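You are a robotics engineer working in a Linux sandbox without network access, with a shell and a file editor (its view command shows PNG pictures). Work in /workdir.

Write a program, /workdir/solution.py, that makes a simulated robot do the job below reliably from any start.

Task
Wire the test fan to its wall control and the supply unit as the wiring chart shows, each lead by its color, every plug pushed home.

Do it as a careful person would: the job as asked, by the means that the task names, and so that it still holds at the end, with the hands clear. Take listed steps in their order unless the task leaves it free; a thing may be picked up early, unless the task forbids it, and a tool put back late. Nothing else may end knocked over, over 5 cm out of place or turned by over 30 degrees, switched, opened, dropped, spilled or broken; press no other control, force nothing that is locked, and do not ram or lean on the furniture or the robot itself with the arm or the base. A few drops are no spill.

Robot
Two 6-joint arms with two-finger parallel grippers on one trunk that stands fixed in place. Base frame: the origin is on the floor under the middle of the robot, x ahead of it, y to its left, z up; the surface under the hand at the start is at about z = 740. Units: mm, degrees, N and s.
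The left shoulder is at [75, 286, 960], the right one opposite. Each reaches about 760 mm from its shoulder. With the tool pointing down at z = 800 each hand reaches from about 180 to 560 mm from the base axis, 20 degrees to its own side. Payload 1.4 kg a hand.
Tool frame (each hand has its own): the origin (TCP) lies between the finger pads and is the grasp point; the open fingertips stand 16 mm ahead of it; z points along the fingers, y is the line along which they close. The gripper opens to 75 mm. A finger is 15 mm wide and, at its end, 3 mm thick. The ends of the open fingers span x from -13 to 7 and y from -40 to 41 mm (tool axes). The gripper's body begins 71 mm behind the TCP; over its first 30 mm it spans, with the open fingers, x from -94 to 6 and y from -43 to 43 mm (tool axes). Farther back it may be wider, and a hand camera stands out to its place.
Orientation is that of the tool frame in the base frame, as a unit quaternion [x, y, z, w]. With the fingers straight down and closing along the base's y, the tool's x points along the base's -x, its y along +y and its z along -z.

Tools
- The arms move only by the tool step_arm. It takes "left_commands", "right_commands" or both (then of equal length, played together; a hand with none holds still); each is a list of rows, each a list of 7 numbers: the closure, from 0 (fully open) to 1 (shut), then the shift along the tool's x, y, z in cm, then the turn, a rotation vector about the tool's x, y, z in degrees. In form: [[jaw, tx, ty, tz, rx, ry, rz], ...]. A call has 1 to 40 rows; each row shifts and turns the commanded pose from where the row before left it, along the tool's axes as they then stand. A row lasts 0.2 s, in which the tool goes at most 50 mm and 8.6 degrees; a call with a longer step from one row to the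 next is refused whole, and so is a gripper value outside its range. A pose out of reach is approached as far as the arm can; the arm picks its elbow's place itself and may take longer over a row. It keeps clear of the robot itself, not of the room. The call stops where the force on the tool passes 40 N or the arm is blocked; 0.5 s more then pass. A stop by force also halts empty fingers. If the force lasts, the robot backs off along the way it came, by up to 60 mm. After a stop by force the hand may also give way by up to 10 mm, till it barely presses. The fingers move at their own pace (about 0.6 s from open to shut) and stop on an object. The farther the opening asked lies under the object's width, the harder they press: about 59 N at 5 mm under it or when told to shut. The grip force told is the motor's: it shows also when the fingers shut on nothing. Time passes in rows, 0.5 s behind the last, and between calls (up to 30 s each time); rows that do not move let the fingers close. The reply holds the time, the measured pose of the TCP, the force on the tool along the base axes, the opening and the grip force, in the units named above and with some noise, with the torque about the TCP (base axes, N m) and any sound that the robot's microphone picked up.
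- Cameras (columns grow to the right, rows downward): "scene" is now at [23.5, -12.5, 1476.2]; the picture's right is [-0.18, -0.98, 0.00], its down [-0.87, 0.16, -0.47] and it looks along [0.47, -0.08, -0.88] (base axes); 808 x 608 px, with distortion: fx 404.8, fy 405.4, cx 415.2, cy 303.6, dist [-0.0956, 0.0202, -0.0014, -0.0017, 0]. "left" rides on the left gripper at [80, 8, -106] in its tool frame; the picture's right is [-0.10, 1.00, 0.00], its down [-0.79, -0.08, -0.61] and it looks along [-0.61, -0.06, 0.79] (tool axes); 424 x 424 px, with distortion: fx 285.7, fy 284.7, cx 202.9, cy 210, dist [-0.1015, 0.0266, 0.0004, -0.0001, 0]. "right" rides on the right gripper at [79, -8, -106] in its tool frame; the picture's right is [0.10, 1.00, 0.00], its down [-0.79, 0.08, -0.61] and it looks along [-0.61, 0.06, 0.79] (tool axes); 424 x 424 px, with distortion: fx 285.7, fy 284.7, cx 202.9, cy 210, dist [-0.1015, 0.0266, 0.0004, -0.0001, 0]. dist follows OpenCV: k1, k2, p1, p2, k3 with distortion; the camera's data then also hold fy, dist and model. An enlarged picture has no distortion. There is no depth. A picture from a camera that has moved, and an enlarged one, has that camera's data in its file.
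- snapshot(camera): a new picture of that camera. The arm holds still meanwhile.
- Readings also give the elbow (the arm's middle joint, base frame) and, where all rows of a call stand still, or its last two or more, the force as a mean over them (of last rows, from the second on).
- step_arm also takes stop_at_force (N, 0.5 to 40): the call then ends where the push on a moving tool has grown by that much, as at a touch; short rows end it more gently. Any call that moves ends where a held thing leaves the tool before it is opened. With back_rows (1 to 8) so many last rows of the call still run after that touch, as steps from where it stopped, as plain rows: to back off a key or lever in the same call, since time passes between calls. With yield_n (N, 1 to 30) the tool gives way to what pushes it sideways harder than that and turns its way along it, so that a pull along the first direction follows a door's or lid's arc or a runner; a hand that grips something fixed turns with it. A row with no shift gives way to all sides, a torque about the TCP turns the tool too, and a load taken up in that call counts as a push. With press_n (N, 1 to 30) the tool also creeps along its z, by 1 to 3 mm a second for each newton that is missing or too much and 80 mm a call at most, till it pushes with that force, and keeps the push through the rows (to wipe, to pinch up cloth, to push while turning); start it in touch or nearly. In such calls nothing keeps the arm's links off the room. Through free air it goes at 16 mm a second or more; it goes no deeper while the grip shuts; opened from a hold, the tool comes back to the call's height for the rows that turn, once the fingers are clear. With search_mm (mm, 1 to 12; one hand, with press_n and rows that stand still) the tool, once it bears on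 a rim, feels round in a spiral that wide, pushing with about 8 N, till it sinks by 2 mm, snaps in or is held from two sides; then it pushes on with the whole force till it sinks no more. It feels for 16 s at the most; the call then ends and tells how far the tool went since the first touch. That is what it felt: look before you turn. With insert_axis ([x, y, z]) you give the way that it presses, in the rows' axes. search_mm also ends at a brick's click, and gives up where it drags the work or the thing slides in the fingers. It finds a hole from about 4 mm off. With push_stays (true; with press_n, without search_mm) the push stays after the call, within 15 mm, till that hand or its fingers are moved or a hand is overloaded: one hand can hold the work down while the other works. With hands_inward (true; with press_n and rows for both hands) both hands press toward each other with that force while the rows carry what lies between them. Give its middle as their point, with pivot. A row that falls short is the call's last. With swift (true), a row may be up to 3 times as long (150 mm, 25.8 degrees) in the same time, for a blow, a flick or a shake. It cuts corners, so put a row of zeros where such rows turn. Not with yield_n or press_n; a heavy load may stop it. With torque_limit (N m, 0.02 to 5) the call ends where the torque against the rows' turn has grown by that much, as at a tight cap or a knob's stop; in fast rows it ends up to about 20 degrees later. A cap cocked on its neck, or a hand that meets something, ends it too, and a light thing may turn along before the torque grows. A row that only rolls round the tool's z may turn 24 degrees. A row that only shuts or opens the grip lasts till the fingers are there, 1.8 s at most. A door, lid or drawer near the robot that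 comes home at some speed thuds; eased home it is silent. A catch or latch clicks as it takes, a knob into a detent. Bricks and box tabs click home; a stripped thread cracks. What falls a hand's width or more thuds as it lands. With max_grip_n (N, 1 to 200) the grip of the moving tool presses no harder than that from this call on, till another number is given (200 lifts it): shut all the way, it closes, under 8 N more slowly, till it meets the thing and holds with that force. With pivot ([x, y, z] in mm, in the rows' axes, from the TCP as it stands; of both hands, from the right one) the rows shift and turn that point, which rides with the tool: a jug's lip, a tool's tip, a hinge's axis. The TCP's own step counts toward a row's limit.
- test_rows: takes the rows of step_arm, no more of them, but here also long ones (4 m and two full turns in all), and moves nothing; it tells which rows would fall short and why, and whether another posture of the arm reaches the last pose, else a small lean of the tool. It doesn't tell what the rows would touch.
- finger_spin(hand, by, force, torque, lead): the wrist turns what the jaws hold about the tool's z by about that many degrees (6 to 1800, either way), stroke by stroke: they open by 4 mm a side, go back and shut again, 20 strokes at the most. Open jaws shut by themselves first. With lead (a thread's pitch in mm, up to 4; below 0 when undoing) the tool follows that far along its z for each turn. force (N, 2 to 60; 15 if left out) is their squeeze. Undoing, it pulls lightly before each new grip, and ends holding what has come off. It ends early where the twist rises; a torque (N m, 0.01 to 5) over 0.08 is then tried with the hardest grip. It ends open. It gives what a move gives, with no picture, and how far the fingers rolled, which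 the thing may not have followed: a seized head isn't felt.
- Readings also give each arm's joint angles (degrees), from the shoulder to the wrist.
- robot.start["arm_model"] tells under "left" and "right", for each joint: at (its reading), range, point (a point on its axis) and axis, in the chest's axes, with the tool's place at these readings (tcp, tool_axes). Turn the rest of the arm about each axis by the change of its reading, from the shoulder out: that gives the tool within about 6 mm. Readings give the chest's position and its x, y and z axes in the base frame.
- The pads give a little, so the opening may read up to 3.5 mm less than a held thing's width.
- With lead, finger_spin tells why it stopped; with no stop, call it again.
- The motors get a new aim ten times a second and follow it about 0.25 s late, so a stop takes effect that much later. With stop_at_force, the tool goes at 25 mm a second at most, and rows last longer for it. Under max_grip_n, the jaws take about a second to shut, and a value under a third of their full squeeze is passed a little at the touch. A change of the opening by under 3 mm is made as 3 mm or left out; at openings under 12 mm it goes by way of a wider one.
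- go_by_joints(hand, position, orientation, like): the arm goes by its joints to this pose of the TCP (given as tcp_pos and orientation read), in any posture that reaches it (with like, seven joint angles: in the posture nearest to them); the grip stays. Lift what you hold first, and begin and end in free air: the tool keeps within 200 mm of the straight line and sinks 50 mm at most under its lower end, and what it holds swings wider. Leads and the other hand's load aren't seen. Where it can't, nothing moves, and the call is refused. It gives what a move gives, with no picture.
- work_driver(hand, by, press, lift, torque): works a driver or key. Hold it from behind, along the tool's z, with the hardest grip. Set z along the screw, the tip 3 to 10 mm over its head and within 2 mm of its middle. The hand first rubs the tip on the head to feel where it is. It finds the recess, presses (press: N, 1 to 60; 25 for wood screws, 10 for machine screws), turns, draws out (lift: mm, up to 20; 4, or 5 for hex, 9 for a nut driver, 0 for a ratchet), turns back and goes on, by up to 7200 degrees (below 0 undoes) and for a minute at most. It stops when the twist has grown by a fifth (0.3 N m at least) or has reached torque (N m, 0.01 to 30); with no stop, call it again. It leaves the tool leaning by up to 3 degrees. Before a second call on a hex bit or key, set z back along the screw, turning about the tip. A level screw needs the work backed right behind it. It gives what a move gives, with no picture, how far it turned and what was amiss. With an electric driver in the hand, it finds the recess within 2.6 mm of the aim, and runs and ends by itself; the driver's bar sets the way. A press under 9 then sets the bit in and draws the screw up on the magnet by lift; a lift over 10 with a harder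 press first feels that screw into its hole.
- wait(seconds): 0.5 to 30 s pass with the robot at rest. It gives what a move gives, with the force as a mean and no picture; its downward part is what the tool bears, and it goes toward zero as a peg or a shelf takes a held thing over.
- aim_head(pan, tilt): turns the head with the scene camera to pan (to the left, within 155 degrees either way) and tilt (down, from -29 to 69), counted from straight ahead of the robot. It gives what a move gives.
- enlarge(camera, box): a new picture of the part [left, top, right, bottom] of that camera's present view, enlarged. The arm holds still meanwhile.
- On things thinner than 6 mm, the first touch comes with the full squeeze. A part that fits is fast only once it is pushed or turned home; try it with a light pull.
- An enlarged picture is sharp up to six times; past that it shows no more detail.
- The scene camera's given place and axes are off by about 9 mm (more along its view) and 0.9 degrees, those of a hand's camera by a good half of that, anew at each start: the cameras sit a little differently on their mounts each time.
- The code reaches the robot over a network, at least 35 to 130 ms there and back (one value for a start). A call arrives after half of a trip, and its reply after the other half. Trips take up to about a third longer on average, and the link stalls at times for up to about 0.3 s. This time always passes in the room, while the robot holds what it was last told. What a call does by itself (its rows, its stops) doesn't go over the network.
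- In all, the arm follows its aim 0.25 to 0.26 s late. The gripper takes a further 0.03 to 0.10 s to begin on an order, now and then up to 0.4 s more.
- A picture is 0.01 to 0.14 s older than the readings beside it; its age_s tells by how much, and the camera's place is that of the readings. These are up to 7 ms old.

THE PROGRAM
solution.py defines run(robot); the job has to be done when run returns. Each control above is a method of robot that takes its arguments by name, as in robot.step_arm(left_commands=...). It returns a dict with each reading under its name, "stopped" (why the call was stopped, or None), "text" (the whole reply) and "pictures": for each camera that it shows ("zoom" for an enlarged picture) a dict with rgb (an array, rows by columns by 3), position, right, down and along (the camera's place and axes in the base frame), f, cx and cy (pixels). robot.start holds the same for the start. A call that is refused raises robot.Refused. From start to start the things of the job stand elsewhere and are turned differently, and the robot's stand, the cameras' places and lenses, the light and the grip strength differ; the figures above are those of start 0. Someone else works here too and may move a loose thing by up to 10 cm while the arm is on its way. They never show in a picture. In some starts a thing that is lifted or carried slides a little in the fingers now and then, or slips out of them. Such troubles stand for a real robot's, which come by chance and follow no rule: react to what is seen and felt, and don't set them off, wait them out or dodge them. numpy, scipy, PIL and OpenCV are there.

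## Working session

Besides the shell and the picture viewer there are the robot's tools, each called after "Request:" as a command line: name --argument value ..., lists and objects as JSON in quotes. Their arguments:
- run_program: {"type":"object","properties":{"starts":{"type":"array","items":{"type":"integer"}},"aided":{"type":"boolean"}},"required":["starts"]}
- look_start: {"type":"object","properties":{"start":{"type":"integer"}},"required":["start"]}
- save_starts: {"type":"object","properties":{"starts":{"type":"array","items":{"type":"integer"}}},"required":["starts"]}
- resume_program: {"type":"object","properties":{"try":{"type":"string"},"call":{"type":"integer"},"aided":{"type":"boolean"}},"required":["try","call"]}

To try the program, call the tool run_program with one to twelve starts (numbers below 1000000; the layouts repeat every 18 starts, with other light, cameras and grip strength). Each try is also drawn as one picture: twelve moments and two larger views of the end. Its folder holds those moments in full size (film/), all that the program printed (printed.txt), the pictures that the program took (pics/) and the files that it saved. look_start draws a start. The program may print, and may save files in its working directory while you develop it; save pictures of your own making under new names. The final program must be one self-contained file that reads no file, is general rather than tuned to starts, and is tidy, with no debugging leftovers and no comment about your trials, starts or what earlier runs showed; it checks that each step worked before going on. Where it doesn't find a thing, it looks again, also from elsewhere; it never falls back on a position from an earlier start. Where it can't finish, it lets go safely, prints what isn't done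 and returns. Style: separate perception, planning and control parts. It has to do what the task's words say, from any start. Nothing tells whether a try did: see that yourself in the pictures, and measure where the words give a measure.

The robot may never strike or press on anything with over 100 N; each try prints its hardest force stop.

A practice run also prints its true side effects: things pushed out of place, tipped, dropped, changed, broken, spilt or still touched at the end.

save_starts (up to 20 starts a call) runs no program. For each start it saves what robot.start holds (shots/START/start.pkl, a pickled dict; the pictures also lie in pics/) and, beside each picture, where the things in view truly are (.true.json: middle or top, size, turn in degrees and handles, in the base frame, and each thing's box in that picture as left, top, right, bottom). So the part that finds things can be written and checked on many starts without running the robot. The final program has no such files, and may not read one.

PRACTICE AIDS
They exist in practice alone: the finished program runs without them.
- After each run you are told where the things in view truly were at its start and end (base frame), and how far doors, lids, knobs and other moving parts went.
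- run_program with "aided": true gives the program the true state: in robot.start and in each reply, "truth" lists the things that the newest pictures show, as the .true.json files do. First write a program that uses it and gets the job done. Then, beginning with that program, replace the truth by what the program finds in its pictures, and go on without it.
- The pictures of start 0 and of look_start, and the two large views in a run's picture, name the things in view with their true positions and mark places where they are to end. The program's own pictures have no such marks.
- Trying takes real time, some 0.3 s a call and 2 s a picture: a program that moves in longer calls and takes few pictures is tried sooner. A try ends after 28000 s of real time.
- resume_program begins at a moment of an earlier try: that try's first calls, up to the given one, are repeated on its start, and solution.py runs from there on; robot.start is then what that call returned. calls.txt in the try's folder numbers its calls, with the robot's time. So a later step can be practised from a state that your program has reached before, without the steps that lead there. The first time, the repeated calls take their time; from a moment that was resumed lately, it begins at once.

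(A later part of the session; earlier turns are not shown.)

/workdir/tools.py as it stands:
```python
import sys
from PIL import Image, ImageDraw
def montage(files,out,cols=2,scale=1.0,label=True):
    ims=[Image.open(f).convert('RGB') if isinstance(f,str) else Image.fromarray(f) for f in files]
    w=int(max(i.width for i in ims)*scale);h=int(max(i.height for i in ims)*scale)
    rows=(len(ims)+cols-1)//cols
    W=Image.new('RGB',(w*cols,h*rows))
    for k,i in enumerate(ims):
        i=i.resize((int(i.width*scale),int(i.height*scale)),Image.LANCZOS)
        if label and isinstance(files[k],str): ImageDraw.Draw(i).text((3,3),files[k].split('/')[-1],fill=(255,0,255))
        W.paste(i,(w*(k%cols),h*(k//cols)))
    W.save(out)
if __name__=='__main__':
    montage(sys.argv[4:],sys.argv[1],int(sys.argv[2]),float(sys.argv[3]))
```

```bash
cd /workdir && cat src/p4_leads.py src/p5_kinematics.py
```

```text
MAP_SCALE = 1.5  # pixels a millimetre


def top_view(views):
    """One view straight down on the bench, put together from views taken from one place."""
    eye = views[0].pose[:3, 3]
    places = grid(np.arange(UNIT_DEPTH + 40, BENCH_FRONT - 30, -1 / MAP_SCALE),
                  np.arange(BENCH_LEFT + 30, BENCH_RIGHT - 10, -1 / MAP_SCALE), [0])[:, :, 0]
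    total, weights = 0, 1e-6
    for view in views:
        pixels = view.project(places)
        weight = np.clip(np.minimum(pixels, view.size - 1 - pixels).min(-1, keepdims=True), 0, 60)
        total, weights = total + weight * sampled(view.rgb, pixels), weights + weight
    cy, cx, _ = (places[0, 0] - eye) * MAP_SCALE
    return View(dict(rgb=np.uint8(np.rint(total / weights)), f=MAP_SCALE * eye[2], cx=cx, cy=cy,
                     position=eye, right=-Y, down=-X, along=-Z))


@dataclass
class Lead:
    """A lead as it lies: its cord, and at each end the plug (None if unseen) or the socket it sits in."""
    colour: str
    cord: np.ndarray
    plugs: tuple = (None, None)
    sockets: tuple = (None, None)

    @property
    def loose(self):
        return [end for end in (0, 1) if self.sockets[end] is None]

    @property
    def marks(self):
        """Points all over what of it lies on the bench."""
        body = grid(np.arange(-1, -BODY_LENGTH, -CORD_STEP), (-3.5, 3.5), [0]).reshape(-1, 3)
        return np.concatenate([self.cord] + [moved(plug, body) for plug in self.plugs if plug is not None])


def arc_lengths(path):
    return np.r_[0, np.cumsum(length(np.diff(path, axis=0)))]


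def evened(path):
    """A smooth path along a ragged one, with its points CORD_STEP apart."""
    path = ndimage.gaussian_filter1d(path, 3, axis=0, mode="nearest")
    arcs = arc_lengths(path)
    return np.column_stack([np.interp(np.arange(0, arcs[-1] + 1e-6, CORD_STEP), arcs, axis) for axis in path.T])


class LeadFinder:
    """Finds the plugs and the cord of one lead in a top view, by the lead's tint.

    Where the bench doesn't show, the cord may go on unseen.
    """
    CELL = 2.0

    def __init__(self, view, colour, tint, bench_shows):
        self.view, self.colour, self.tint = view, colour, tint
        pixels = grid(*(np.arange(0, size, self.CELL * MAP_SCALE) for size in view.size))
        self.places = view.at_height(pixels, CORD_RADIUS)
        self.cover = sampled(blurred(tint, 1.2 * MAP_SCALE), pixels).ravel()
        toll = 0.08 - 0.06 * self.cover + ramp(self.cover, 0.4, 0.15) * (0.25 + 0.75 * sampled(bench_shows, pixels).ravel())
        cells = np.arange(len(toll)).reshape(pixels.shape[:2])
        pairs = [(cells[1:], cells[:-1]), (cells[:, 1:], cells[:, :-1]),
                 (cells[1:, 1:], cells[:-1, :-1]), (cells[1:, :-1], cells[:-1, 1:])]
        first, second = (np.concatenate([part.ravel() for part in side]) for side in zip(*pairs))
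        weights = (toll[first] + toll[second]) / 2 * length(self.places[first] - self.places[second])
        self.graph = sparse.csr_matrix((weights, (first, second)), shape=(len(toll),) * 2)

    def cell(self, place):
        return length(self.places - place).argmin()

    @cached_property
    def plugs(self):
        """(worth, cell of the tail, pose) of what has a plug's tint and outline, each way round."""
        view, thickness, plugs = self.view, blurred(self.tint, 4 * MAP_SCALE), []
        changes = grid(np.arange(-9, 9.1), np.arange(-4.5, 4.6, 0.75), [0], [0], np.arange(-9, 10, 3)).reshape(-1, 5)
        everywhere = view.beside([])
        while len(plugs) < 40 and thickness.max() > 0.3:
            pixel = cv2.minMaxLoc(thickness)[3]
            cv2.circle(thickness, pixel, int(16 * MAP_SCALE), 0, -1)
            middle = view.at_height(pixel, BODY_RADIUS)[0]
            _, rough = search_plug(view, self.tint, middle, 10, 2.5, np.arange(0, 360, 10))
            for flip in (0, 180):
                yaws = heading(rough[:3, 0]) + flip + np.arange(-8, 9, 4)
                score, plug = search_plug(view, self.tint, body_middle(rough), 4, 1, yaws)
                edges = edge_scores(view, everywhere, plug, changes, 1.5)
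                plugs.append((200 * score + 6 * edges.max() - 160, changed_plug(plug, changes[edges.argmax()])))
        return [(worth, self.cell(moved(plug, PLUG_TAIL)), plug) for worth, plug in plugs if worth > 0]

    def follow(self, first, last=None):
        """Follow the cord from a cell to another or else to its far end: (worth, cord, the plug there)."""
        tolls, before = dijkstra(self.graph, directed=False, indices=first, return_predecessors=True)
        before[first] = first
        worth, cell, plug = self.far_end(tolls, before) if last is None else (0, last, None)
        cells = [cell]
        while cells[-1] != first:
            cells.append(before[cells[-1]])
        return worth, evened(self.places[cells[::-1]]), plug

    def far_end(self, tolls, before):
        """Of all ways from one cell, the end of that which is most like the whole cord: (worth, cell, plug)."""
        arcs, jump = length(self.places - self.places[before]), before
        for doubling in range(11):
            arcs, jump = arcs + arcs[jump], jump[jump]
            if doubling == 2:
                ways = unit(self.places - self.places[jump])
        worths = np.minimum(arcs, 2 * CORD_LENGTHS[self.colour] + 30 - arcs) - 3 * tolls
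        ends = [(worths[cell] + worth, cell, plug) for worth, cell, plug in self.plugs
                if ways[cell] @ plug[:3, 0] > 0.3 and arcs[cell] > 60]
        return max(ends + [(worths.max(), worths.argmax(), None)], key=lambda end: end[0])

    def find(self, sockets):
        """The lead, which sits in these sockets; None if it doesn't show."""
        tails = [self.cell(self.view.at_height(self.view.project(SOCKETS[socket] + PLUG_TAIL), CORD_RADIUS))
                 for socket in sockets]
        if tails:
            _, cord, plug = self.follow(*tails)
            return Lead(self.colour, cord, (None, plug), (*sockets, None)[:2]) if len(cord) > 15 else None
        seeds = [cell for _, cell, _ in sorted(self.plugs, key=lambda plug: -plug[0])[:3]] or [self.cover.argmax()]
        _, cord, _ = max(map(self.follow, seeds), key=lambda way: way[0])
        _, cord, first = self.follow(self.cell(cord[-1]))
        _, cord, last = self.follow(self.cell(cord[-1]))
        return Lead(self.colour, cord, (first, last)) if len(cord) > 30 else None


def find_leads(view, unhidden, filled):
    """The leads in a top view; filled gives the colour in each socket that holds a plug."""
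    bare = bare_bench(view) * unhidden * view.rgb.any(2)
    shades, leads = tints(view.rgb, bare > 0.5, MAP_SCALE), []
    for colour in COLOURS:
        others = np.max([shades[other] for other in COLOURS if other != colour], 0)
        finder = LeadFinder(view, colour, shades[colour] * bare, bare * (1 - others))
        leads.append(finder.find([socket for socket in filled if filled[socket] == colour]))
    return [lead for lead in leads if lead is not None]


# ======================================================================================
# Planning
# ======================================================================================

FINGERS_DOWN = pose_of(0, np.diag([-1.0, 1.0, -1.0]))


def grasp(radius, opening, tilt=0.0, roll=0.0):
    """The heel's pose in the frame of a lying plug or cord, with the lower fingertip on the bench."""
    depth = (radius - (opening / 2 + FINGER_SECTIONS[0, 2]) * abs(np.sin(np.radians(roll)))) / np.cos(np.radians(roll))
    return turn(X * roll) @ shift(-Z * depth) @ turn(-Y * tilt) @ FINGERS_DOWN


PLUG_OPENING, CORD_OPENING, RELEASE_OPENING = 24.0, 17.0, 19.0
# To plug in, the hand leans back from the pin far enough to keep its fingers and body off the units.
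PLUG_GRASP = shift(-X * 24.0) @ grasp(BODY_RADIUS, PLUG_OPENING, tilt=40.0)
HOVER = shift((-10, 0, 55))
STAND_OFF = shift((-45, 0, 45))
PARKED = np.array([0.0, -45, 105, 35, 90, 0])


def seat(socket, roll):
    """The pose of a plug that is home in this socket, rolled about its pin."""
    return shift(SOCKETS[socket]) @ turn(X * roll)


class Kinematics:
    """One arm's joints for poses of its heel in the base frame, from the robot's own model."""
    STIFFNESS = np.radians([80e3, 80e3, 80e3, 10e3, 10e3, 10e3])  # N mm a degree
    GREATEST_LEAD = 26.5  # a joint much farther behind its command counts as blocked
    STRAIGHTEST_ELBOW = 28.0

    def __init__(self, start, hand):
        model, used = start["arm_model"][hand], [0, 1, 3, 4, 5, 6]
        chest = Z * start["chest position"][2]
        self.limits, self.home = np.array(model["range"])[used], np.array(model["at"])[used]
        self.limits[2, 0] = self.STRAIGHTEST_ELBOW
        self.points, self.axes = np.array(model["point"])[used] + chest, unit(model["axis"])[used]
        axes = Rotation.from_matrix(np.transpose(model["tool_axes"])).as_matrix()
        self.heel = pose_of(model["tcp"] + chest, axes) @ shift(HEEL)
        square = np.array([0.0, 0, 90, 90, 90, 0])
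        (self.heel, self.points, self.axes), self.home = self.chain(square), square
        wrist = np.r_[self.points[5, :2], self.points[4, 2]]
        self.wrist, self.drop = moved(inverse(self.heel), wrist), self.points[3, 2] - wrist[2]
        self.upper_arm, self.forearm = np.diff(self.points[1:4, ::2], axis=0)

    def chain(self, joints):
        """The heel's pose, and a point and the axis of each joint, at these joint angles."""
        pose, points, axes = np.eye(4), [], []
        for point, axis, angle in zip(self.points, self.axes, joints - self.home):
            points.append(moved(pose, point))
            axes.append(pose[:3, :3] @ axis)
            pose = pose @ nudge(np.r_[0, 0, 0, axis * angle], point)
        return pose @ self.heel, np.array(points), np.array(axes)

    def slopes(self, joints):
        """The heel's shift and turn (rows) for a degree of each joint (columns)."""
        heel, points, axes = self.chain(joints)
        return np.hstack([np.radians(np.cross(axes, heel[:3, 3] - points)), axes]).T

    def joints(self, heels):
        """The joint angles for one pose or many; out of reach, the elbow is past its limit."""
        x, y, z = np.moveaxis(heels[..., :3, :3] @ self.wrist + heels[..., :3, 3], -1, 0)
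        x, y = x - self.points[0, 0], y - self.points[0, 1]
        swing = np.arctan2(y, x)
        ahead, left, up = np.moveaxis(heels[..., :3, :3] @ FINGERS_DOWN[:3, :3], (-2, -1), (0, 1))
        ahead, left = np.cos(swing) * ahead + np.sin(swing) * left, np.cos(swing) * left - np.sin(swing) * ahead
        pitch, roll = np.arctan2(ahead[2], up[2]), np.arctan2(left[0], left[1])
        side = -np.arcsin(np.clip(left[2], -1, 1))
        out = np.hypot(x, y) - self.points[1, 0] + self.points[0, 0] + self.drop * np.sin(pitch)
        rise = z - self.points[1, 2] + self.drop * np.cos(pitch)
        upper, fore = length(self.upper_arm), length(self.forearm)
        bend = np.arccos(np.clip((out ** 2 + rise ** 2 - upper ** 2 - fore ** 2) / (2 * upper * fore), -1, 1))
        shoulder = np.arctan2(out, rise) - np.arctan2(fore * np.sin(bend), upper + fore * np.cos(bend))
        elbow = bend - np.arctan2(*self.forearm) + np.pi / 2 - np.maximum(np.hypot(out, rise) - upper - fore, 0) / 100
        return np.degrees(np.stack([swing * self.axes[0, 2], shoulder, elbow, np.pi + pitch - shoulder - elbow,
                                    np.pi / 2 + side * self.axes[4, 0], roll * self.axes[5, 2]], -1))

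    def lead(self, heel, force, point):
        """How far the soft joints' commands must lead for this point of the heel frame to push with the force."""
        slopes = self.slopes(self.joints(heel))
        return (np.degrees(force @ slopes[:3]) + np.cross(heel[:3, :3] @ point, force) @ slopes[3:]) / self.STIFFNESS

    def pushing(self, heel, force, point):
        """The command that holds this pose while its point pushes with the force, or as hard as the joints may."""
        lead = self.lead(heel, force, point)
        return self.chain(self.joints(heel) + lead / max(1, np.abs(lead).max() / self.GREATEST_LEAD))[0]

    def leeway(self, joints):
        """How many degrees the joints keep from the nearest of their limits."""
        return np.minimum(joints - self.limits[:, 0], self.limits[:, 1] - joints).min(-1)


class Calibration:
    """Where an arm's heel truly is in the bench frame: its reading, with learnt corrections.

    The corrections are an offset for each joint and a shift of the whole arm. A steady part is
    kept from sighting to sighting; a passing part, from play and flex, is found anew each time.
    """
    STEADY = np.diag(np.r_[1.2, 1.2, 1.2, 2.5, 2.5, 2.5, 10, 10, 10] ** 2)
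    PASSING = np.diag(np.r_[0.15, 0.2, 0.2, 0.4, 0.4, 0.4, 0.5, 0.5, 0.5] ** 2)

    def __init__(self, kinematics):
        self.kinematics, self.base = kinematics, np.eye(4)
        self.steady, self.passing, self.doubt = np.zeros(9), np.zeros(9), self.STEADY.copy()

    def offset(self, reading, corrections):
        joints = self.kinematics.joints(reading)
        chain = self.kinematics.chain
        return shift(corrections[6:]) @ chain(joints + corrections[:6])[0] @ inverse(chain(joints)[0])

    def true_pose(self, reading):
        return self.base @ self.offset(reading, self.steady + self.passing) @ reading

    def reading_for(self, pose):
        reading = wanted = inverse(self.base) @ pose
        for _ in range(3):
            reading = inverse(self.offset(reading, self.steady + self.passing)) @ wanted
        return reading

    def joints_for(self, poses):
        return self.kinematics.joints(shift(-self.steady[6:]) @ inverse(self.base) @ poses) - self.steady[:6]

    def pose_at(self, joints):
        return self.base @ shift(self.steady[6:]) @ self.kinematics.chain(joints + self.steady[:6])[0]

    def joint_path(self, start, end):
        """Poses after start, up to end, along which every joint turns evenly."""
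        first, last = self.joints_for(start), self.joints_for(end)
        count = int(max(np.abs(last - first).max() / 5, length(turn_of(inverse(start) @ end)) / 6)) + 2
        return [self.pose_at(joints) for joints in np.linspace(first, last, count)[1:-1]] + [end]

    def learn(self, reading, pose, spread, lasting=True):
        """Take in a sighting of the heel; spread is that of its shift and turn along the bench's axes."""
        expected = self.base @ self.offset(reading, self.steady) @ reading
        miss = np.r_[pose[:3, 3] - expected[:3, 3], turn_of(pose @ inverse(expected))]
        slopes = np.hstack([self.kinematics.slopes(self.kinematics.joints(reading) + self.steady[:6]), np.eye(6, 3)])
        slopes = np.kron(np.eye(2), self.base[:3, :3]) @ slopes
        doubt = self.doubt * lasting
        gain = slopes.T @ np.linalg.inv(slopes @ (doubt + self.PASSING) @ slopes.T + np.diag(np.square(spread)))
        self.steady += doubt @ gain @ miss
        self.passing = self.PASSING @ gain @ miss
        self.doubt -= doubt @ gain @ slopes @ doubt
```

```bash
cd /workdir && cat src/p6_planner.py
```

```text
def hand_outline(opening):
    """Points on the outside of the fingers, the gripper's body, the camera and the wrist, in the heel frame."""
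    heights = np.linspace(0, 85, 9)
    reaches, thicknesses = (np.interp(heights, -FINGER_SECTIONS[:, 0], sizes) for sizes in FINGER_SECTIONS.T[1:])
    fingers = [(-share * reach, side * (opening / 2 + thick), -height) for height, reach, thick
               in zip(heights, reaches, thicknesses) for share in (0, 0.5, 1) for side in (1, -1)]
    return np.concatenate([fingers, grid((-100, -50, 0), (-43, 0, 43), (-87, -117)).reshape(-1, 3),
                           box_corners((78, 0, -126), (16, 22, 16)), box_corners((-50, 0, -200), (40, 40, 55))])


class Room:
    """What the hands keep clear of: the units, plugs in their sockets, the chart, the wall and the robot's plate."""
    SPARE_ANGLE = 7.0

    def __init__(self, base, filled):
        plugs = [(SOCKETS[socket] - X * 25, (25, BODY_RADIUS, BODY_RADIUS)) for socket in filled]
        self.base, self.boxes = base, np.array([*FIXTURES, CHART_SPACE, WALL_SPACE, *plugs])

    def clearance(self, heels, opening):
        """The room that the hand has to spare at these poses; the farther from the fingertips, the more it needs."""
        outline = hand_outline(opening)
        points = np.float32(outline @ np.swapaxes(heels[..., :3, :3], -1, -2) + heels[..., None, :3, 3])
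        gaps = (np.abs(moved(inverse(self.base), points) - ROBOT_PLATE[0]) - ROBOT_PLATE[1]).max(-1)
        x, y, z = np.moveaxis(points, -1, 0)
        for (cx, cy, cz), (hx, hy, hz) in self.boxes:
            gaps = np.minimum(gaps, np.maximum(np.maximum(abs(x - cx) - hx, abs(y - cy) - hy), abs(z - cz) - hz))
        return (gaps - 2 - 0.05 * length(outline)).min(-1)

    def shortfall(self, arm, heels, opening):
        """How far these poses are from being both in the arm's reach and clear, in degrees and mm; 0 if they are."""
        heels = np.asarray(heels)
        return over(self.SPARE_ANGLE, arm.kinematics.leeway(arm.joints_for(heels))) + over(-self.clearance(heels, opening))

    def route(self, arm, start, end, carrying=False):
        """Poses that lead from start to end as freely as may be, and their worst shortfall.

        A carried lead is taken along a straight line, or else close to one.
        """
        routes = []
        for lift in (0, 60):
            first, last = shift(Z * lift) @ start, shift(Z * lift) @ end
            for straight in (carrying, not carrying):
                middle = straight_path(first, last, 20, 6) if straight else arm.joint_path(first, last)
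                poses = [first, *middle, end] if lift else middle
                places = np.array(poses)[:, :3, 3]
                detour = np.max(length(places - first[:3, 3]) + length(places - last[:3, 3])) - length((last - first)[:3, 3])
                jumps = np.abs(np.diff(arm.joints_for(np.array([start, *poses])), axis=0)).max()
                worst = self.shortfall(arm, poses, PLUG_OPENING).max() + over(jumps, 25) + carrying * over(detour, 60 + lift)
                routes.append((poses, worst))
                if worst == 0:
                    return routes[-1]
        return min(routes, key=lambda route: route[1])


@dataclass
class PlugIn:
    """Take a lying plug and push it into its socket."""
    hand: str
    colour: str
    plug: np.ndarray
    socket: int
    roll: float

    @property
    def stations(self):
        taken, home = self.plug @ PLUG_GRASP, seat(self.socket, self.roll) @ PLUG_GRASP
        return [(HOVER @ taken, taken), (STAND_OFF @ home, home)]


@dataclass
class PushHome:
    """Take hold of a plug that stands out of its socket by a gap, and push it home."""
    hand: str
    colour: str
    gap: float
    socket: int
    roll: float

    @property
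    def stations(self):
        home = seat(self.socket, self.roll) @ PLUG_GRASP
        return [(STAND_OFF @ home, home)]


@dataclass
class Relay:
    """Take a lead by its cord or a plug and lay that part down elsewhere, to get at its plugs."""
    hand: str
    colour: str
    taken: np.ndarray
    laid: np.ndarray
    opening: float

    @property
    def stations(self):
        return [(HOVER @ pose, pose) for pose in (self.taken, self.laid)]


class Chain:
    """A lead as a chain of links that drag on the bench and bend only so far; its end links are the plugs."""
    LINK, SHARPEST_BEND = 24.0, 22.0

    def __init__(self, lead):
        cord, unseen = lead.cord, [end for end in lead.loose if lead.plugs[end] is None]
        hidden = over(CORD_LENGTHS[lead.colour], arc_lengths(cord)[-1]) / max(len(unseen), 1)
        ways = [unit(part[0] - part[5]) if plug is None else plug[:3, 0] for part, plug in zip((cord, cord[::-1]), lead.plugs)]
        cord = np.array([cord[0] + (0 in unseen) * hidden * ways[0], *cord, cord[-1] + (1 in unseen) * hidden * ways[1]])
        arcs = arc_lengths(cord)
        nodes = np.column_stack([np.interp(np.linspace(0, arcs[-1], int(arcs[-1] / self.LINK) + 2), arcs, axis) for axis in cord.T])
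        self.nodes = np.array([nodes[0] - PLUG_TAIL[0] * ways[0], *nodes, nodes[-1] - PLUG_TAIL[0] * ways[1]])

    @staticmethod
    def plug(nodes, end):
        front, tail = (nodes[..., -1, :], nodes[..., -2, :]) if end else (nodes[..., 0, :], nodes[..., 1, :])
        return level_pose(front * (1, 1, 0) + Z * BODY_RADIUS, heading(front - tail))

    def dragged(self, link, ways, yaws):
        """The nodes after a link has been moved by each of these ways and turns."""
        nodes, links = np.tile(self.nodes, (len(ways), 1, 1)), np.diff(self.nodes, axis=0)
        bends = np.maximum(np.abs(wrapped(np.diff(heading(links)))), self.SHARPEST_BEND)
        for share in np.linspace(0, 1, 13)[1:]:
            middle = self.nodes[link] + links[link] / 2 + share * ways
            half = level_way(heading(links[link]) + share * yaws) * length(links[link]) / 2
            nodes[:, link], nodes[:, link + 1] = middle - half, middle + half
            for step, leaders in ((1, range(link + 1, len(links))), (-1, range(link, 0, -1))):
                for k in leaders:
                    before = heading(nodes[:, k] - nodes[:, k - step])
                    bend = np.clip(wrapped(heading(nodes[:, k + step] - nodes[:, k]) - before), -bends[k - 1], bends[k - 1])
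                    nodes[:, k + step] = nodes[:, k] + level_way(before + bend) * length(links[min(k, k + step)])
        return nodes


class Planner:
    """Chooses the next action from how the leads lie. Costs are in rough millimetres of trouble."""
    WANTED_PUSH = 30.0

    def __init__(self, room, arms, wiring, leads, gaps, tried):
        self.room, self.arms, self.wiring = room, arms, wiring
        self.leads, self.gaps, self.tried = leads, gaps, tried
        self.best_rolls = {}

    def rolls(self, hand, socket):
        """(cost, roll), best first, for pushing at a socket; rolled, the soft wrist joints share the load."""
        if (hand, socket) not in self.best_rolls:
            arm, options = self.arms[hand], []
            room = Room(self.room.base, set(self.gaps) - {socket})
            for roll in range(-60, 61, 10):
                home = seat(socket, roll) @ PLUG_GRASP
                lead = arm.kinematics.lead(arm.reading_for(home), arm.base[0, :3], inverse(PLUG_GRASP)[:3, 3])
                push = min(self.WANTED_PUSH, Kinematics.GREATEST_LEAD / np.abs(lead).max())
                poses = np.array([shift(-X * 9) @ home, shift(-X * 36) @ home, STAND_OFF @ home])
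                leeway = arm.kinematics.leeway(np.array([*arm.joints_for(poses), arm.joints_for(home) + push * lead])).min()
                if leeway > Room.SPARE_ANGLE and room.clearance(poses, RELEASE_OPENING).min() > 0:
                    cost = 3 * (self.WANTED_PUSH - push) + abs(roll) / 6 + over(20, leeway) / 2
                    options.append((cost + 15 * self.tried[hand, socket, np.sign(roll)], roll))
            self.best_rolls[hand, socket] = sorted(options)
        return self.best_rolls[hand, socket]

    def crowding(self, colour, poses, opening, xs):
        """How closely other leads lie to where the fingers come down beside these level poses."""
        others = [lead.marks * (1, 1, 0) for lead in self.leads if lead.colour != colour]
        spots = grid(xs, (-opening / 2 - 1, 0, opening / 2 + 1), [0]).reshape(-1, 3)
        spots = (spots @ np.swapaxes(poses[..., :3, :3], -1, -2) + poses[..., None, :3, 3]) * (1, 1, 0)
        return 6 * over(9, cKDTree(np.concatenate(others + [[Z * 1e3]])).query(spots)[0].min(-1))

    def plug_crowding(self, colour, plugs):
        return self.crowding(colour, plugs, PLUG_OPENING, (-28, -21, -14)) + self.crowding(colour, plugs, 0, (-7, 0, 7)) / 3

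    def taking_shortfall(self, hand, plugs):
        heels = plugs @ PLUG_GRASP
        arm = self.arms[hand]
        return np.maximum(self.room.shortfall(arm, heels, PLUG_OPENING) + over(BENCH_FRONT + 10, heels[..., 0, 3])
                          + over(heels[..., 1, 3], BENCH_LEFT - 25),
                          over(Room.SPARE_ANGLE, arm.kinematics.leeway(arm.joints_for(HOVER @ heels))))

    def pairings(self, lead, nodes):
        """(cost, {end: socket}) of the ways to give a lead's loose ends their sockets; crossing it over costs."""
        free = [socket for socket, colour in enumerate(self.wiring) if colour == lead.colour and socket not in self.gaps]
        ends = sorted(lead.loose, key=lambda end: -nodes[-end, 1])
        crossing = length(SOCKETS[free[0]] - SOCKETS[free[-1]]) / 4
        return [(0, dict(zip(ends, free))), (crossing, dict(zip(ends, free[::-1])))][:len(free)]

    def awkwardness(self, lead, nodes, crowded, doubts=(np.eye(4),)):
        """The cost of plugging in a lead that lies in each of these ways, its plugs off by the doubts."""
        taking, crowding = {}, 0
        for end in lead.loose:
            plugs = Chain.plug(nodes, end)[:, None] @ np.array(doubts)
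            crowding += crowded * self.plug_crowding(lead.colour, plugs).mean(1)
            for hand in self.arms:
                shortfall = self.taking_shortfall(hand, plugs)
                taking[end, hand] = (60 * (shortfall > 0) + 2 * shortfall).mean(1)
        costs = [cost + sum(np.min([taking[end, hand] + (self.rolls(hand, socket) + [(1e3,)])[0][0] for hand in self.arms], 0)
                            for end, socket in pairs.items())
                 for cost, pairs in self.pairings(lead, Chain(lead).nodes)]
        return np.min(costs, 0) + crowding

    def plug_ins(self, lead):
        """(cost, crowding, action) for each way to plug in an end of this lead as it lies."""
        nodes = Chain(lead).nodes
        for cost, pairs in self.pairings(lead, nodes):
            ways = {end: [(self.rolls(hand, socket)[0][0], hand) for hand in self.arms if self.rolls(hand, socket)
                          and lead.plugs[end] is not None and self.taking_shortfall(hand, lead.plugs[end]) == 0]
                    for end, socket in pairs.items()}
            for end, socket in pairs.items():
                later = sum(min(ways[other] + [(60,)])[0] for other in pairs if other != end)
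                for _, hand in ways[end]:
                    crowding = self.plug_crowding(lead.colour, lead.plugs[end])
                    for now, roll in self.rolls(hand, socket)[:2]:
                        yield (cost + now + later + crowding + length(nodes[-end] - SOCKETS[socket]) / 40, crowding,
                               PlugIn(hand, lead.colour, lead.plugs[end], socket, roll))

    def holds(self, lead, chain):
        """(cost, link, hand, heel, opening) of the best hold of each hand on each link that shows."""
        links, seen = np.diff(chain.nodes, axis=0), cKDTree(lead.cord)
        for link, way in enumerate(links):
            away = {0: link, 1: len(links) - 1 - link}
            end = min(lead.loose, key=away.get)
            distance, nearest = seen.query(chain.nodes[link] + way / 2)
            if away[end] == 0 and lead.plugs[end] is not None:
                spot, radius, opening, rolls = body_middle(lead.plugs[end]), BODY_RADIUS, PLUG_OPENING, range(-24, 25, 8)
            elif distance < CORD_STEP and (away[1 - end] > 4 or len(lead.loose) == 2):
                spot, radius, opening, rolls = lead.cord[nearest], CORD_RADIUS, CORD_OPENING, range(-12, 13, 6)
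            else:
                continue
            frame = level_pose(spot, heading(way))
            leans = list(product((0, 180), (0, 15, 30), rolls))
            heels = np.array([frame @ turn(Z * flip) @ shift(-X * 5) @ grasp(radius, opening, tilt, roll)
                              for flip, tilt, roll in leans])
            cost = self.crowding(lead.colour, frame, opening, (-8, 0, 8)) + 2 * away[end] + 5 * (away[end] > 0)
            for hand, arm in self.arms.items():
                shortfalls = self.room.shortfall(arm, [heels, HOVER @ heels], opening).max(0)
                costs = cost + 1e3 * (shortfalls > 0) + [(tilt + 2 * abs(roll)) / (2 + radius) for _, tilt, roll in leans]
                costs += over(35, arm.kinematics.leeway(arm.joints_for(heels))) / 3
                if costs.min() < 1e3:
                    yield costs.min(), link, hand, heels[costs.argmin()], opening

    def mess(self, lead, nodes):
        """The cost of a lead's lying near an edge or the units, over other plugs, or taut from its socket."""
        x, y, _ = np.moveaxis(nodes, -1, 0)
        cost = 3 * (over(BENCH_FRONT + 20, x) + over(y, BENCH_LEFT - 10) + over(BENCH_RIGHT + 30, y)).max(1) + over(x, -20).max(1) / 2
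        for plug in (plug for other in self.leads if other is not lead for plug in other.plugs if plug is not None):
            cost += 1.5 * over(24, length(nodes - body_middle(plug)).min(1))
        return cost

    def relays(self, lead, crowded):
        """The ways, best first, to lay a lead so that its plugs are easier to take."""
        chain, options = Chain(lead), []
        now = self.awkwardness(lead, chain.nodes[None], crowded)[0] + self.mess(lead, chain.nodes[None])[0]
        now += 80 * sum(lead.plugs[end] is None for end in lead.loose)
        doubts = [nudge(np.r_[0, side * 6, 0, 0, 0, yaw], PLUG_TAIL) for side, yaw in ((1, 8), (-1, -8))]
        moves = grid(np.arange(-125, 126, 25), np.arange(-150, 151, 50), [0], (-50, -25, 0, 25, 50)).reshape(-1, 4)
        holds = sorted(self.holds(lead, chain), key=lambda hold: hold[0])
        halves = [[hold for hold in holds if (2 * hold[1] < len(chain.nodes) - 1) == half][:4] for half in (True, False)]
        for cost, link, hand, heel, opening in halves[0] + halves[1]:
            pivot = chain.nodes[link:link + 2].mean(0)
            laid = level_pose(pivot + moves[:, :3], moves[:, 3]) @ shift(-pivot) @ heel
            usable = self.room.shortfall(self.arms[hand], [laid, HOVER @ laid], opening + 10).max(0) == 0
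            usable &= (laid[:, 0, 3] > BENCH_FRONT + 25) & (length(moves) > 0)
            if lead.sockets[0] is not None:
                usable &= length(laid[:, :3, 3] - chain.nodes[1]) < max(link * Chain.LINK - 70, length(pivot - chain.nodes[1]))
            if usable.any():
                ways, yaws = moves[usable, :3], moves[usable, 3]
                nodes = chain.dragged(link, ways, yaws)
                after = self.awkwardness(lead, nodes, crowded, doubts) + self.mess(lead, nodes)
                costs = after + cost + length(ways) / 12 + np.abs(yaws) / 5
                options += [(costs[k], Relay(hand, lead.colour, heel, laid[usable][k], opening))
                            for k in np.argsort(costs)[:2] if after[k] < now - 10]
        return [relay for _, relay in sorted(options, key=lambda option: option[0])]

    def actions(self):
        """All sensible actions, best first.

        Plugs that can't be taken are freed while the bench is still open. Then the short leads go in
        before the long ones, whose cords would lie across their plugs.
        """
        loose = [lead for lead in self.leads if lead.loose]
        for socket, gap in self.gaps.items():
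            options = sorted((cost, hand, roll) for hand in self.arms for cost, roll in self.rolls(hand, socket)[:2] if gap)
            if self.tried[PushHome, socket] < 4:
                yield from (PushHome(hand, self.wiring[socket], gap, socket, roll) for _, hand, roll in options)
        for lead in loose:
            stuck = self.awkwardness(lead, Chain(lead).nodes[None], 0)[0] > 55
            if (stuck or any(lead.plugs[end] is None for end in lead.loose)) and self.tried[Relay, lead.colour] < 3:
                yield from self.relays(lead, 0.4)[:6]
        options = [(cost + 15 * COLOURS.index(lead.colour) + 20 * self.tried[PlugIn, action.socket] + 10 * len(lead.loose),
                    crowding, lead, action) for lead in loose for cost, crowding, action in self.plug_ins(lead)]
        for rank, (_, crowding, lead, action) in enumerate(sorted(options, key=lambda option: option[0])):
            if rank == 0 and crowding + 20 * self.tried[PlugIn, action.socket] > 35 and self.tried[Relay, lead.colour] < 6:
                yield from self.relays(lead, 1)[:4]
            yield action
        for lead in loose:
            if self.tried[Relay, lead.colour] < 10:
                yield from self.relays(lead, 1)[:6]

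    def whole_route(self, action):
        """The hand's poses all through an action, from where it is parked; None if there is no clear way."""
        arm = self.arms[action.hand]
        poses = [arm.pose_at(PARKED)]
        for number, (above, there) in enumerate(action.stations):
            way, worst = self.room.route(arm, poses[-1], above, carrying=number > 0)
            if worst > 3:
                return None
            poses += [*way, there, above]
        return poses
```

```bash
cd /workdir && cat src/p7_control.py src/p8_skills.py exp/logger.py exp/e8.py dev2.py
```

```text
# ======================================================================================
# Control
# ======================================================================================

class Trouble(Exception):
    """A step didn't work out."""


class Link:
    """The robot, with its latest readings."""

    def __init__(self, robot):
        self.robot, self.reading = robot, robot.start

    def step(self, **arguments):
        self.reading = self.robot.step_arm(**arguments)

    def picture(self, camera, box=None):
        if box is None:
            return self.robot.snapshot(camera=camera)["pictures"][camera]
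        return self.robot.enlarge(camera=camera, box=box)["pictures"]["zoom"]


class Arm:
    """One arm with its gripper and camera. Poses are the heel's true ones, in the bench frame."""

    def __init__(self, link, hand):
        self.link, self.hand = link, hand
        self.kinematics = Kinematics(link.reading, hand)
        self.calibration = Calibration(self.kinematics)
        self.command, self.closure = self.reading, 0.0
        self.lens = View(link.reading["pictures"][hand])
        self.mount = self.lens.pose = inverse(self.reading) @ self.lens.given_pose

    @property
    def reading(self):
        position, orientation = (self.link.reading[f"{self.hand}_{name}"] for name in ("tcp_pos", "orientation"))
        return pose_of(position, Rotation.from_quat(orientation).as_matrix()) @ shift(HEEL)

    @property
    def pose(self):
        return self.calibration.true_pose(self.reading)

    @property
    def lag(self):
        """How far the command lies beyond the reading, along the bench's axes."""
        return self.calibration.base[:3, :3] @ (self.command - self.reading)[:3, 3]

    @property
    def opening(self):
        return self.link.reading[f"{self.hand}_width"]

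    def look(self, around=None):
        """A new view of the hand camera, enlarged around these points, and its mask of the fingers."""
        self.lens.pose = self.pose @ self.mount
        view = View(self.link.picture(self.hand, None if around is None else self.lens.box_around(around)), self.lens.pose)
        return view, beside_fingers(view, self.pose, self.opening)

    def rows(self, commands):
        tcps = [pose @ shift(-HEEL) for pose in [self.command, *commands]]
        steps = [inverse(before) @ after for before, after in zip(tcps, tcps[1:])]
        return {f"{self.hand}_commands": [np.r_[self.closure, step[:3, 3] / 10, turn_of(step)].tolist()
                                          for step in steps]}

    def send(self, commands):
        """Play commands, one a row; they are poses as the motors would read them."""
        for first in range(0, len(commands), 40):
            part = commands[first:first + 40]
            self.link.step(**self.rows(part))
            reply = self.link.reading
            if reply["stopped"] or "out of reach" in reply["text"]:
                self.command = self.reading
                raise Trouble(f"the {self.hand} arm didn't get there: {reply['stopped'] or 'out of reach'}")
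            self.command = part[-1]

    def move(self, *poses, speed=30.0):
        """Go through the poses in straight lines, at so many millimetres a row."""
        commands = [self.command]
        for pose in poses:
            commands += straight_path(commands[-1], self.calibration.reading_for(pose), speed, 7.0)
        self.send(commands[1:])

    def move_by(self, way, speed=4.0):
        """Shift the command, so that the lead it has against the joints' friction is kept."""
        goal = shift(way @ self.calibration.base[:3, :3]) @ self.command
        self.send(straight_path(self.command, goal, speed, 7.0))

    def settle(self, pose, tolerance):
        """Go to a pose nearby and make up for what the joints' friction holds back."""
        self.move(pose, speed=10)
        for _ in range(3):
            miss = pose[:3, 3] - self.pose[:3, 3]
            if length(miss) > tolerance:
                self.move_by(0.8 * miss)

    def push(self, pose, force, point):
        """Hold a pose while this point of the heel frame pushes with a force."""
        goal = self.kinematics.pushing(self.calibration.reading_for(pose), force @ self.calibration.base[:3, :3], point)
        self.send(straight_path(self.command, goal, 20, 5, at_least=2))

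    def open_to(self, opening):
        self.closure = 1 - opening / FULL_OPENING
        self.send([self.command] * 2)


PLUG_WIDTHS = (8.5, 12.3)  # the opening that the gripper reads on a plug alone
SEEN_WELL, SEEN_ROUGHLY = (0.2, 0.1, 0.1, 0.3, 0.3, 0.3), (0.5, 0.5, 0.5, 0.3, 1.0, 0.3)
FELT_HEIGHT = (1e3, 1e3, 0.5, 1e3, 1e3, 1e3)


def take_bearings(arm, reach):
    """Learn from the sockets in view where the hand truly is, up to reach from where it is thought."""
    correction = find_sockets(*arm.look(), reach)
    if correction is None:
        raise Trouble(f"the {arm.hand} hand's camera doesn't find the sockets")
    arm.calibration.learn(arm.reading, correction @ arm.pose, SEEN_ROUGHLY)


def touch_down(arm):
    """Lower the hand from just over the bench till its fingertips rest on it."""
    arm.move_by(-Z * (arm.pose[2, 3] + arm.lag[2] + 5))
    for _ in range(5):
        height = arm.pose[2, 3]
        arm.move_by(-Z * 2.5)
        if arm.lag[2] < -6 and height - arm.pose[2, 3] < 1.0:
            return
    raise Trouble("the fingertips don't meet the bench")


def plug_in_hand(arm, sideways=0.4):
    """The pose, in the heel frame, of the plug between the fingers."""
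    nominal = arm.pose @ inverse(PLUG_GRASP)
    view, _ = arm.look(box_corners(body_middle(nominal), (24, 15, 15)))
    plug = fit_plug_in_hand(view, beside_fingers(view, arm.pose, arm.opening, 0.2), nominal, sideways)
    if plug is None:
        raise Trouble("no plug shows between the fingers")
    return inverse(arm.pose) @ plug


def take_plug(arm, colour, plug):
    """From over a lying plug, take it in the grasp for plugging in."""
    for height, reach, swing in ((55, 30, 24), (18, 12, 6)):
        arm.move(shift(Z * height) @ plug @ PLUG_GRASP, speed=20)
        plug = sight_plug(*arm.look(box_corners(body_middle(plug), (50, 50, 20))), colour, plug, reach, swing)
        if plug is None:
            raise Trouble(f"the {colour} plug isn't where it was seen")
    goal = plug @ PLUG_GRASP
    for _ in range(3):
        arm.settle(shift(Z * 6) @ goal, 1.5)
        touch_down(arm)
        seen = arm.pose @ plug_in_hand(arm, sideways=5.2) @ PLUG_GRASP
        miss = (seen[:3, 3] - arm.pose[:3, 3]) * (1, 1, 0)
        if abs(miss @ plug[:3, 0]) < 2.5:
            break
        goal = pose_of(arm.pose[:3, 3] + miss, goal[:3, :3])
        arm.move_by(Z * 14, speed=7)
    arm.open_to(0)
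    if not PLUG_WIDTHS[0] < arm.opening < PLUG_WIDTHS[1]:
        raise Trouble(f"the fingers didn't close on the {colour} plug alone")


class Insertion:
    """Putting the plug in an arm's hand into a socket, watched by that hand's camera."""
    AIMS = ((0, 0), (0, 2.2), (0, -2.2), (2.2, 0), (-2.2, 0), (0, 4), (0, -4))
    FEELING_FORCE, SURELY_IN = 4.5, 6.0

    def __init__(self, arm, socket, taken):
        self.arm, self.socket, self.taken = arm, socket, taken
        self.plug = plug_in_hand(arm)

    @property
    def pin(self):
        return moved(self.plug, X * PIN_LENGTH)

    @property
    def tip(self):
        """The pin's tip, counted from the socket's mouth."""
        return moved(self.arm.pose, self.pin) - SOCKETS[self.socket]

    @property
    def sight(self):
        """The way from the camera to the pin's tip, for a millimetre into the socket."""
        way = moved(inverse(self.plug), self.arm.mount[:3, 3]) - X * PIN_LENGTH
        return way / way[0]

    @property
    def spot(self):
        """The place on the unit's face that the pin's tip covers in the camera's view."""
        return self.tip - self.sight * self.tip[0]

    def pose_with_tip(self, tip, lean=(0, 0, 0)):
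        return shift(SOCKETS[self.socket] + tip) @ turn(lean) @ shift(-X * PIN_LENGTH) @ inverse(self.plug)

    def watch(self):
        """Correct the hand's pose by the rings around the socket."""
        arm, sockets = self.arm, sockets_near(self.socket, 3)
        if arm.opening < PLUG_WIDTHS[0]:
            raise Trouble("the plug slipped out of the fingers")
        view, free = arm.look(np.concatenate([box_corners(centre, (1, 15, 15)) for centre in SOCKETS[sockets]]))
        free *= view.beside(map(plug_solid, [arm.pose @ self.plug, *map(shift, SOCKETS[list(self.taken)])]))
        correction = track_sockets(view, free, sockets)
        if correction is not None:
            arm.calibration.learn(arm.reading, correction @ arm.pose, SEEN_WELL, lasting=False)

    def approach(self):
        """Bring the pin to the socket along the camera's line of sight, where its distance doesn't matter."""
        self.arm.move(self.pose_with_tip(-22 * self.sight), self.pose_with_tip(-13 * self.sight), speed=8)
        self.plug = plug_in_hand(self.arm)
        for _ in range(16):
            self.watch()
            if self.tip[0] > 3 or (self.arm.lag[0] > 5 and self.tip[0] > -8):
                return
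            advance = 3.0 if self.tip[0] < -7 else 2.0 if length(self.spot) < 2 else 0.7
            self.arm.move_by(advance * self.sight - 0.7 * self.spot)
        raise Trouble("the pin doesn't reach the socket")

    def feel_for_hole(self):
        """Steer the pin over the ring under a light push, till it sinks or is held from the sides."""
        touched, aims, sideways = self.tip[0], [np.r_[0, aim] for aim in self.AIMS], 0.6
        for _ in range(24):
            before, way = self.spot, aims[0] - self.spot
            if self.tip[0] > 3 and length(way) < 2.5:
                way = np.zeros(3)
            self.arm.push(self.pose_with_tip(self.tip + way), X * self.FEELING_FORCE + sideways * unit(way), self.pin)
            self.watch()
            if self.tip[0] > min(self.SURELY_IN, touched + 4.5) or sideways > 3.5:
                return True
            if (aims[0] - self.spot) @ unit(way) < 0.5 and way.any():
                aims, sideways = aims[1:], max(0.6, sideways - 0.6)
            elif (self.spot - before) @ unit(way) < 0.5:
                sideways += 0.6
            if not aims:
                break
        return False

    def press_home(self):
        """Push straight, harder and harder and at last with a wiggle, till the plug snaps in."""
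        wiggles = [(0, 3, 0), (0, -3, 0), (0, 0, 3), (0, 0, -3), (0, 6, 0), (0, -6, 0)]
        for force, lean in [(force, (0, 0, 0)) for force in (11, 16, 19, 22, 25)] + [(28, lean) for lean in wiggles]:
            self.arm.push(self.pose_with_tip(self.tip, lean), X * force, self.pin)
            if "snap" in str(self.arm.link.reading.get("heard")):
                return True
            self.watch()
        return False

    def ease_off(self):
        for share in (0.7, 1.0):
            path = straight_path(self.arm.command, self.arm.reading, 20, 5, at_least=2)
            self.arm.send(path[:int(np.ceil(share * len(path)))])



import pickle as _pickle, time as _time, traceback as _tb
np.set_printoptions(precision=2,suppress=True,linewidth=200)
class Logged:
    def __init__(s,robot): s._r=robot; s.start=robot.start; s.Refused=robot.Refused; s.log=[]; s.truth=robot.start.get('truth')
    def __getattr__(s,name):
        def f(**k):
            try: r=getattr(s._r,name)(**k)
            except s.Refused: s.log.append((name,k,None,None)); raise
            if 'truth' in r: s.truth=r['truth']
            s.log.append((name,k,{a:(b if a!='pictures' else {c:{x:y for x,y in d.items() if x!='rgb'} for c,d in b.items()}) for a,b in r.items()},None))
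            return r
        return f
    def save(s): _pickle.dump(s.log,open('log.pkl','wb')); _pickle.dump(dict(s.start),open('start.pkl','wb'))
def run(robot):
    L=Logged(robot); link=Link(L); arms={h:Arm(link,h) for h in HANDS}
    try:
        for h in('right','left'):
            a=arms[h]; m=fit_camera_mount(a.lens,a.opening); print(h,m is not None); a.move(a.kinematics.chain(np.array([0,-45,105,80,90,0.]))[0])
        v=View(link.picture('scene'))
        for g in guess_benches(v):
            v.pose=inverse(g)@v.given_pose
            c=confirm_bench(View(link.picture('scene',v.box_around(box_corners(SOCKETS.mean(0),(30,300,60)))),v.pose))
            print('guess',g[:3,3],c is not None)
            if c is not None: break
        base=c@inverse(g); v.pose=base@v.given_pose; print(inverse(base)[:3,3],turn_of(inverse(base)))
        pics=[link.picture('scene',v.box_around(box_corners((-100,y,0),(200,175,1)))) for y in(70,-250,-570)]
        chart=link.picture('scene',v.box_around(box_corners((190,-250,135),(40,330,150))))
        link.picture('scene')
        _pickle.dump(dict(base=base,pose=v.pose,pics=pics,chart=chart,truth=L.truth,heels={h:arms[h].reading for h in HANDS}),open('survey.pkl','wb'))
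    except Exception: _tb.print_exc()
    L.save(); print(' \n'*3000)
import sys,glob,os,pickle,json,time; sys.path.insert(0,"/workdir")
for _f in sorted(glob.glob('/workdir/src/p*.py')): exec(compile(open(_f).read(),_f,'exec'))
from PIL import Image
from tools import montage
np.set_printoptions(precision=2,suppress=True,linewidth=170)
def loadd(f):
    f=f.replace('.png','').replace('.json','')
    d=json.load(open(f+'.json')); d['rgb']=np.array(Image.open(f+'.png').convert('RGB')); return d
def rpose(r,h): return pose_of(r[h+'_tcp_pos'],Rotation.from_quat(r[h+'_orientation']).as_matrix())
def dots(im,px,col,r=0):
    for p in np.reshape(px,(-1,2)):
        if r: cv2.circle(im,(int(round(p[0])),int(round(p[1]))),r,col,1)
        elif 0<=round(p[0])<im.shape[1] and 0<=round(p[1])<im.shape[0]: im[int(round(p[1])),int(round(p[0]))]=col
def oldlog(d):
    L=pickle.load(open(d+'/log.pkl','rb')); fs=[f for f in sorted(glob.glob(d+'/pics/*.png')) if '/000_' not in f]; r=None;k=0
    for i,(n,kw,rep,cmd) in enumerate(L):
        if 'left_tcp_pos' in rep: r=rep
        if n in('snapshot','enlarge'): yield fs[k],kw['camera'],r,cmd; k+=1
if os.path.exists('/workdir/pics/m.png'): os.remove('/workdir/pics/m.png')
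def mount_of(s,h):
    st=pickle.load(open(f'/workdir/shots/{s}/start.pkl','rb'))
    v=View(st['pictures'][h]); v.pose=inverse(rpose(st,h)@shift(HEEL))@v.given_pose
    return fit_camera_mount(v,st[h+'_width'])
def up(v,k=2,gain=1):
    return cv2.resize(np.clip(v.rgb*float(gain),0,255).astype(np.uint8),None,fx=k,fy=k,interpolation=cv2.INTER_CUBIC)
class Replay:
    """plays a logged run back to the program"""
    class Refused(Exception): pass
    class End(BaseException): pass
    def __init__(s,d,stop=None):
        s.d=d; s.L=pickle.load(open(d+'/log.pkl','rb')); s.i=0; s.stop=stop
        if os.path.exists(d+'/start.pkl'): s.start=pickle.load(open(d+'/start.pkl','rb'))
        else: s.start=pickle.load(open('/workdir/shots/%s/start.pkl'%d.split('start')[-1],'rb'))
        s.fs=[f for f in sorted(glob.glob(d+'/pics/*.png'),key=lambda f:int(os.path.basename(f).split('_')[0])) if '/000_' not in f]; s.k=0
    def __getattr__(s,name):
        def f(**k):
            if s.i>=len(s.L) or s.i==s.stop: raise Replay.End()
            n,kw,rep,_=s.L[s.i]; s.i+=1
            if n!=name: print('replay diverges at',s.i,n,name); raise Replay.End()
            if rep is None: raise s.Refused('logged refusal')
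            rep=dict(rep)
            if n in('snapshot','enlarge'):
                s.file=s.fs[s.k]; s.k+=1
                rep['pictures']={c:dict(d,rgb=np.array(Image.open(s.file).convert('RGB'))) for c,d in rep['pictures'].items()}
            return rep
        return f
COL=dict(green=(0,255,0),white=(255,0,255),black=(255,255,0),red=(0,255,255),blue=(255,128,0))
def draw_leads(v,leads,im=None):
    im=v.rgb.copy() if im is None else im
    for l in leads:
        dots(im,v.project(l.cord[::2]),COL[l.colour],1)
        for e in l.loose:
            if l.plugs[e] is not None: a,b=np.int32(v.project(moved(l.plugs[e],[(-30,0,0),(14,0,0)]))); cv2.arrowedLine(im,tuple(a),tuple(b),COL[l.colour],2,tipLength=.3)
            else: dots(im,v.project(l.cord[-e]),COL[l.colour],14)
    return im
def describe(a):
    n=type(a).__name__
    if n=='Relay': return '%s %s %s at %s op %d lean %s by %s yaw %.0f'%(n,a.hand,a.colour,a.taken[:2,3].round(),a.opening,np.degrees(np.arcsin(a.taken[2,:2])).round(),(a.laid-a.taken)[:2,3].round(),turn_of(a.laid@inverse(a.taken))[2])
    return '%s %s %s ->%d roll %d'%(n,a.hand,a.colour,a.socket,a.roll)+(' from %s %.0f'%(a.plug[:2,3].round(),heading(a.plug[:3,0])) if n=='PlugIn' else '')
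```

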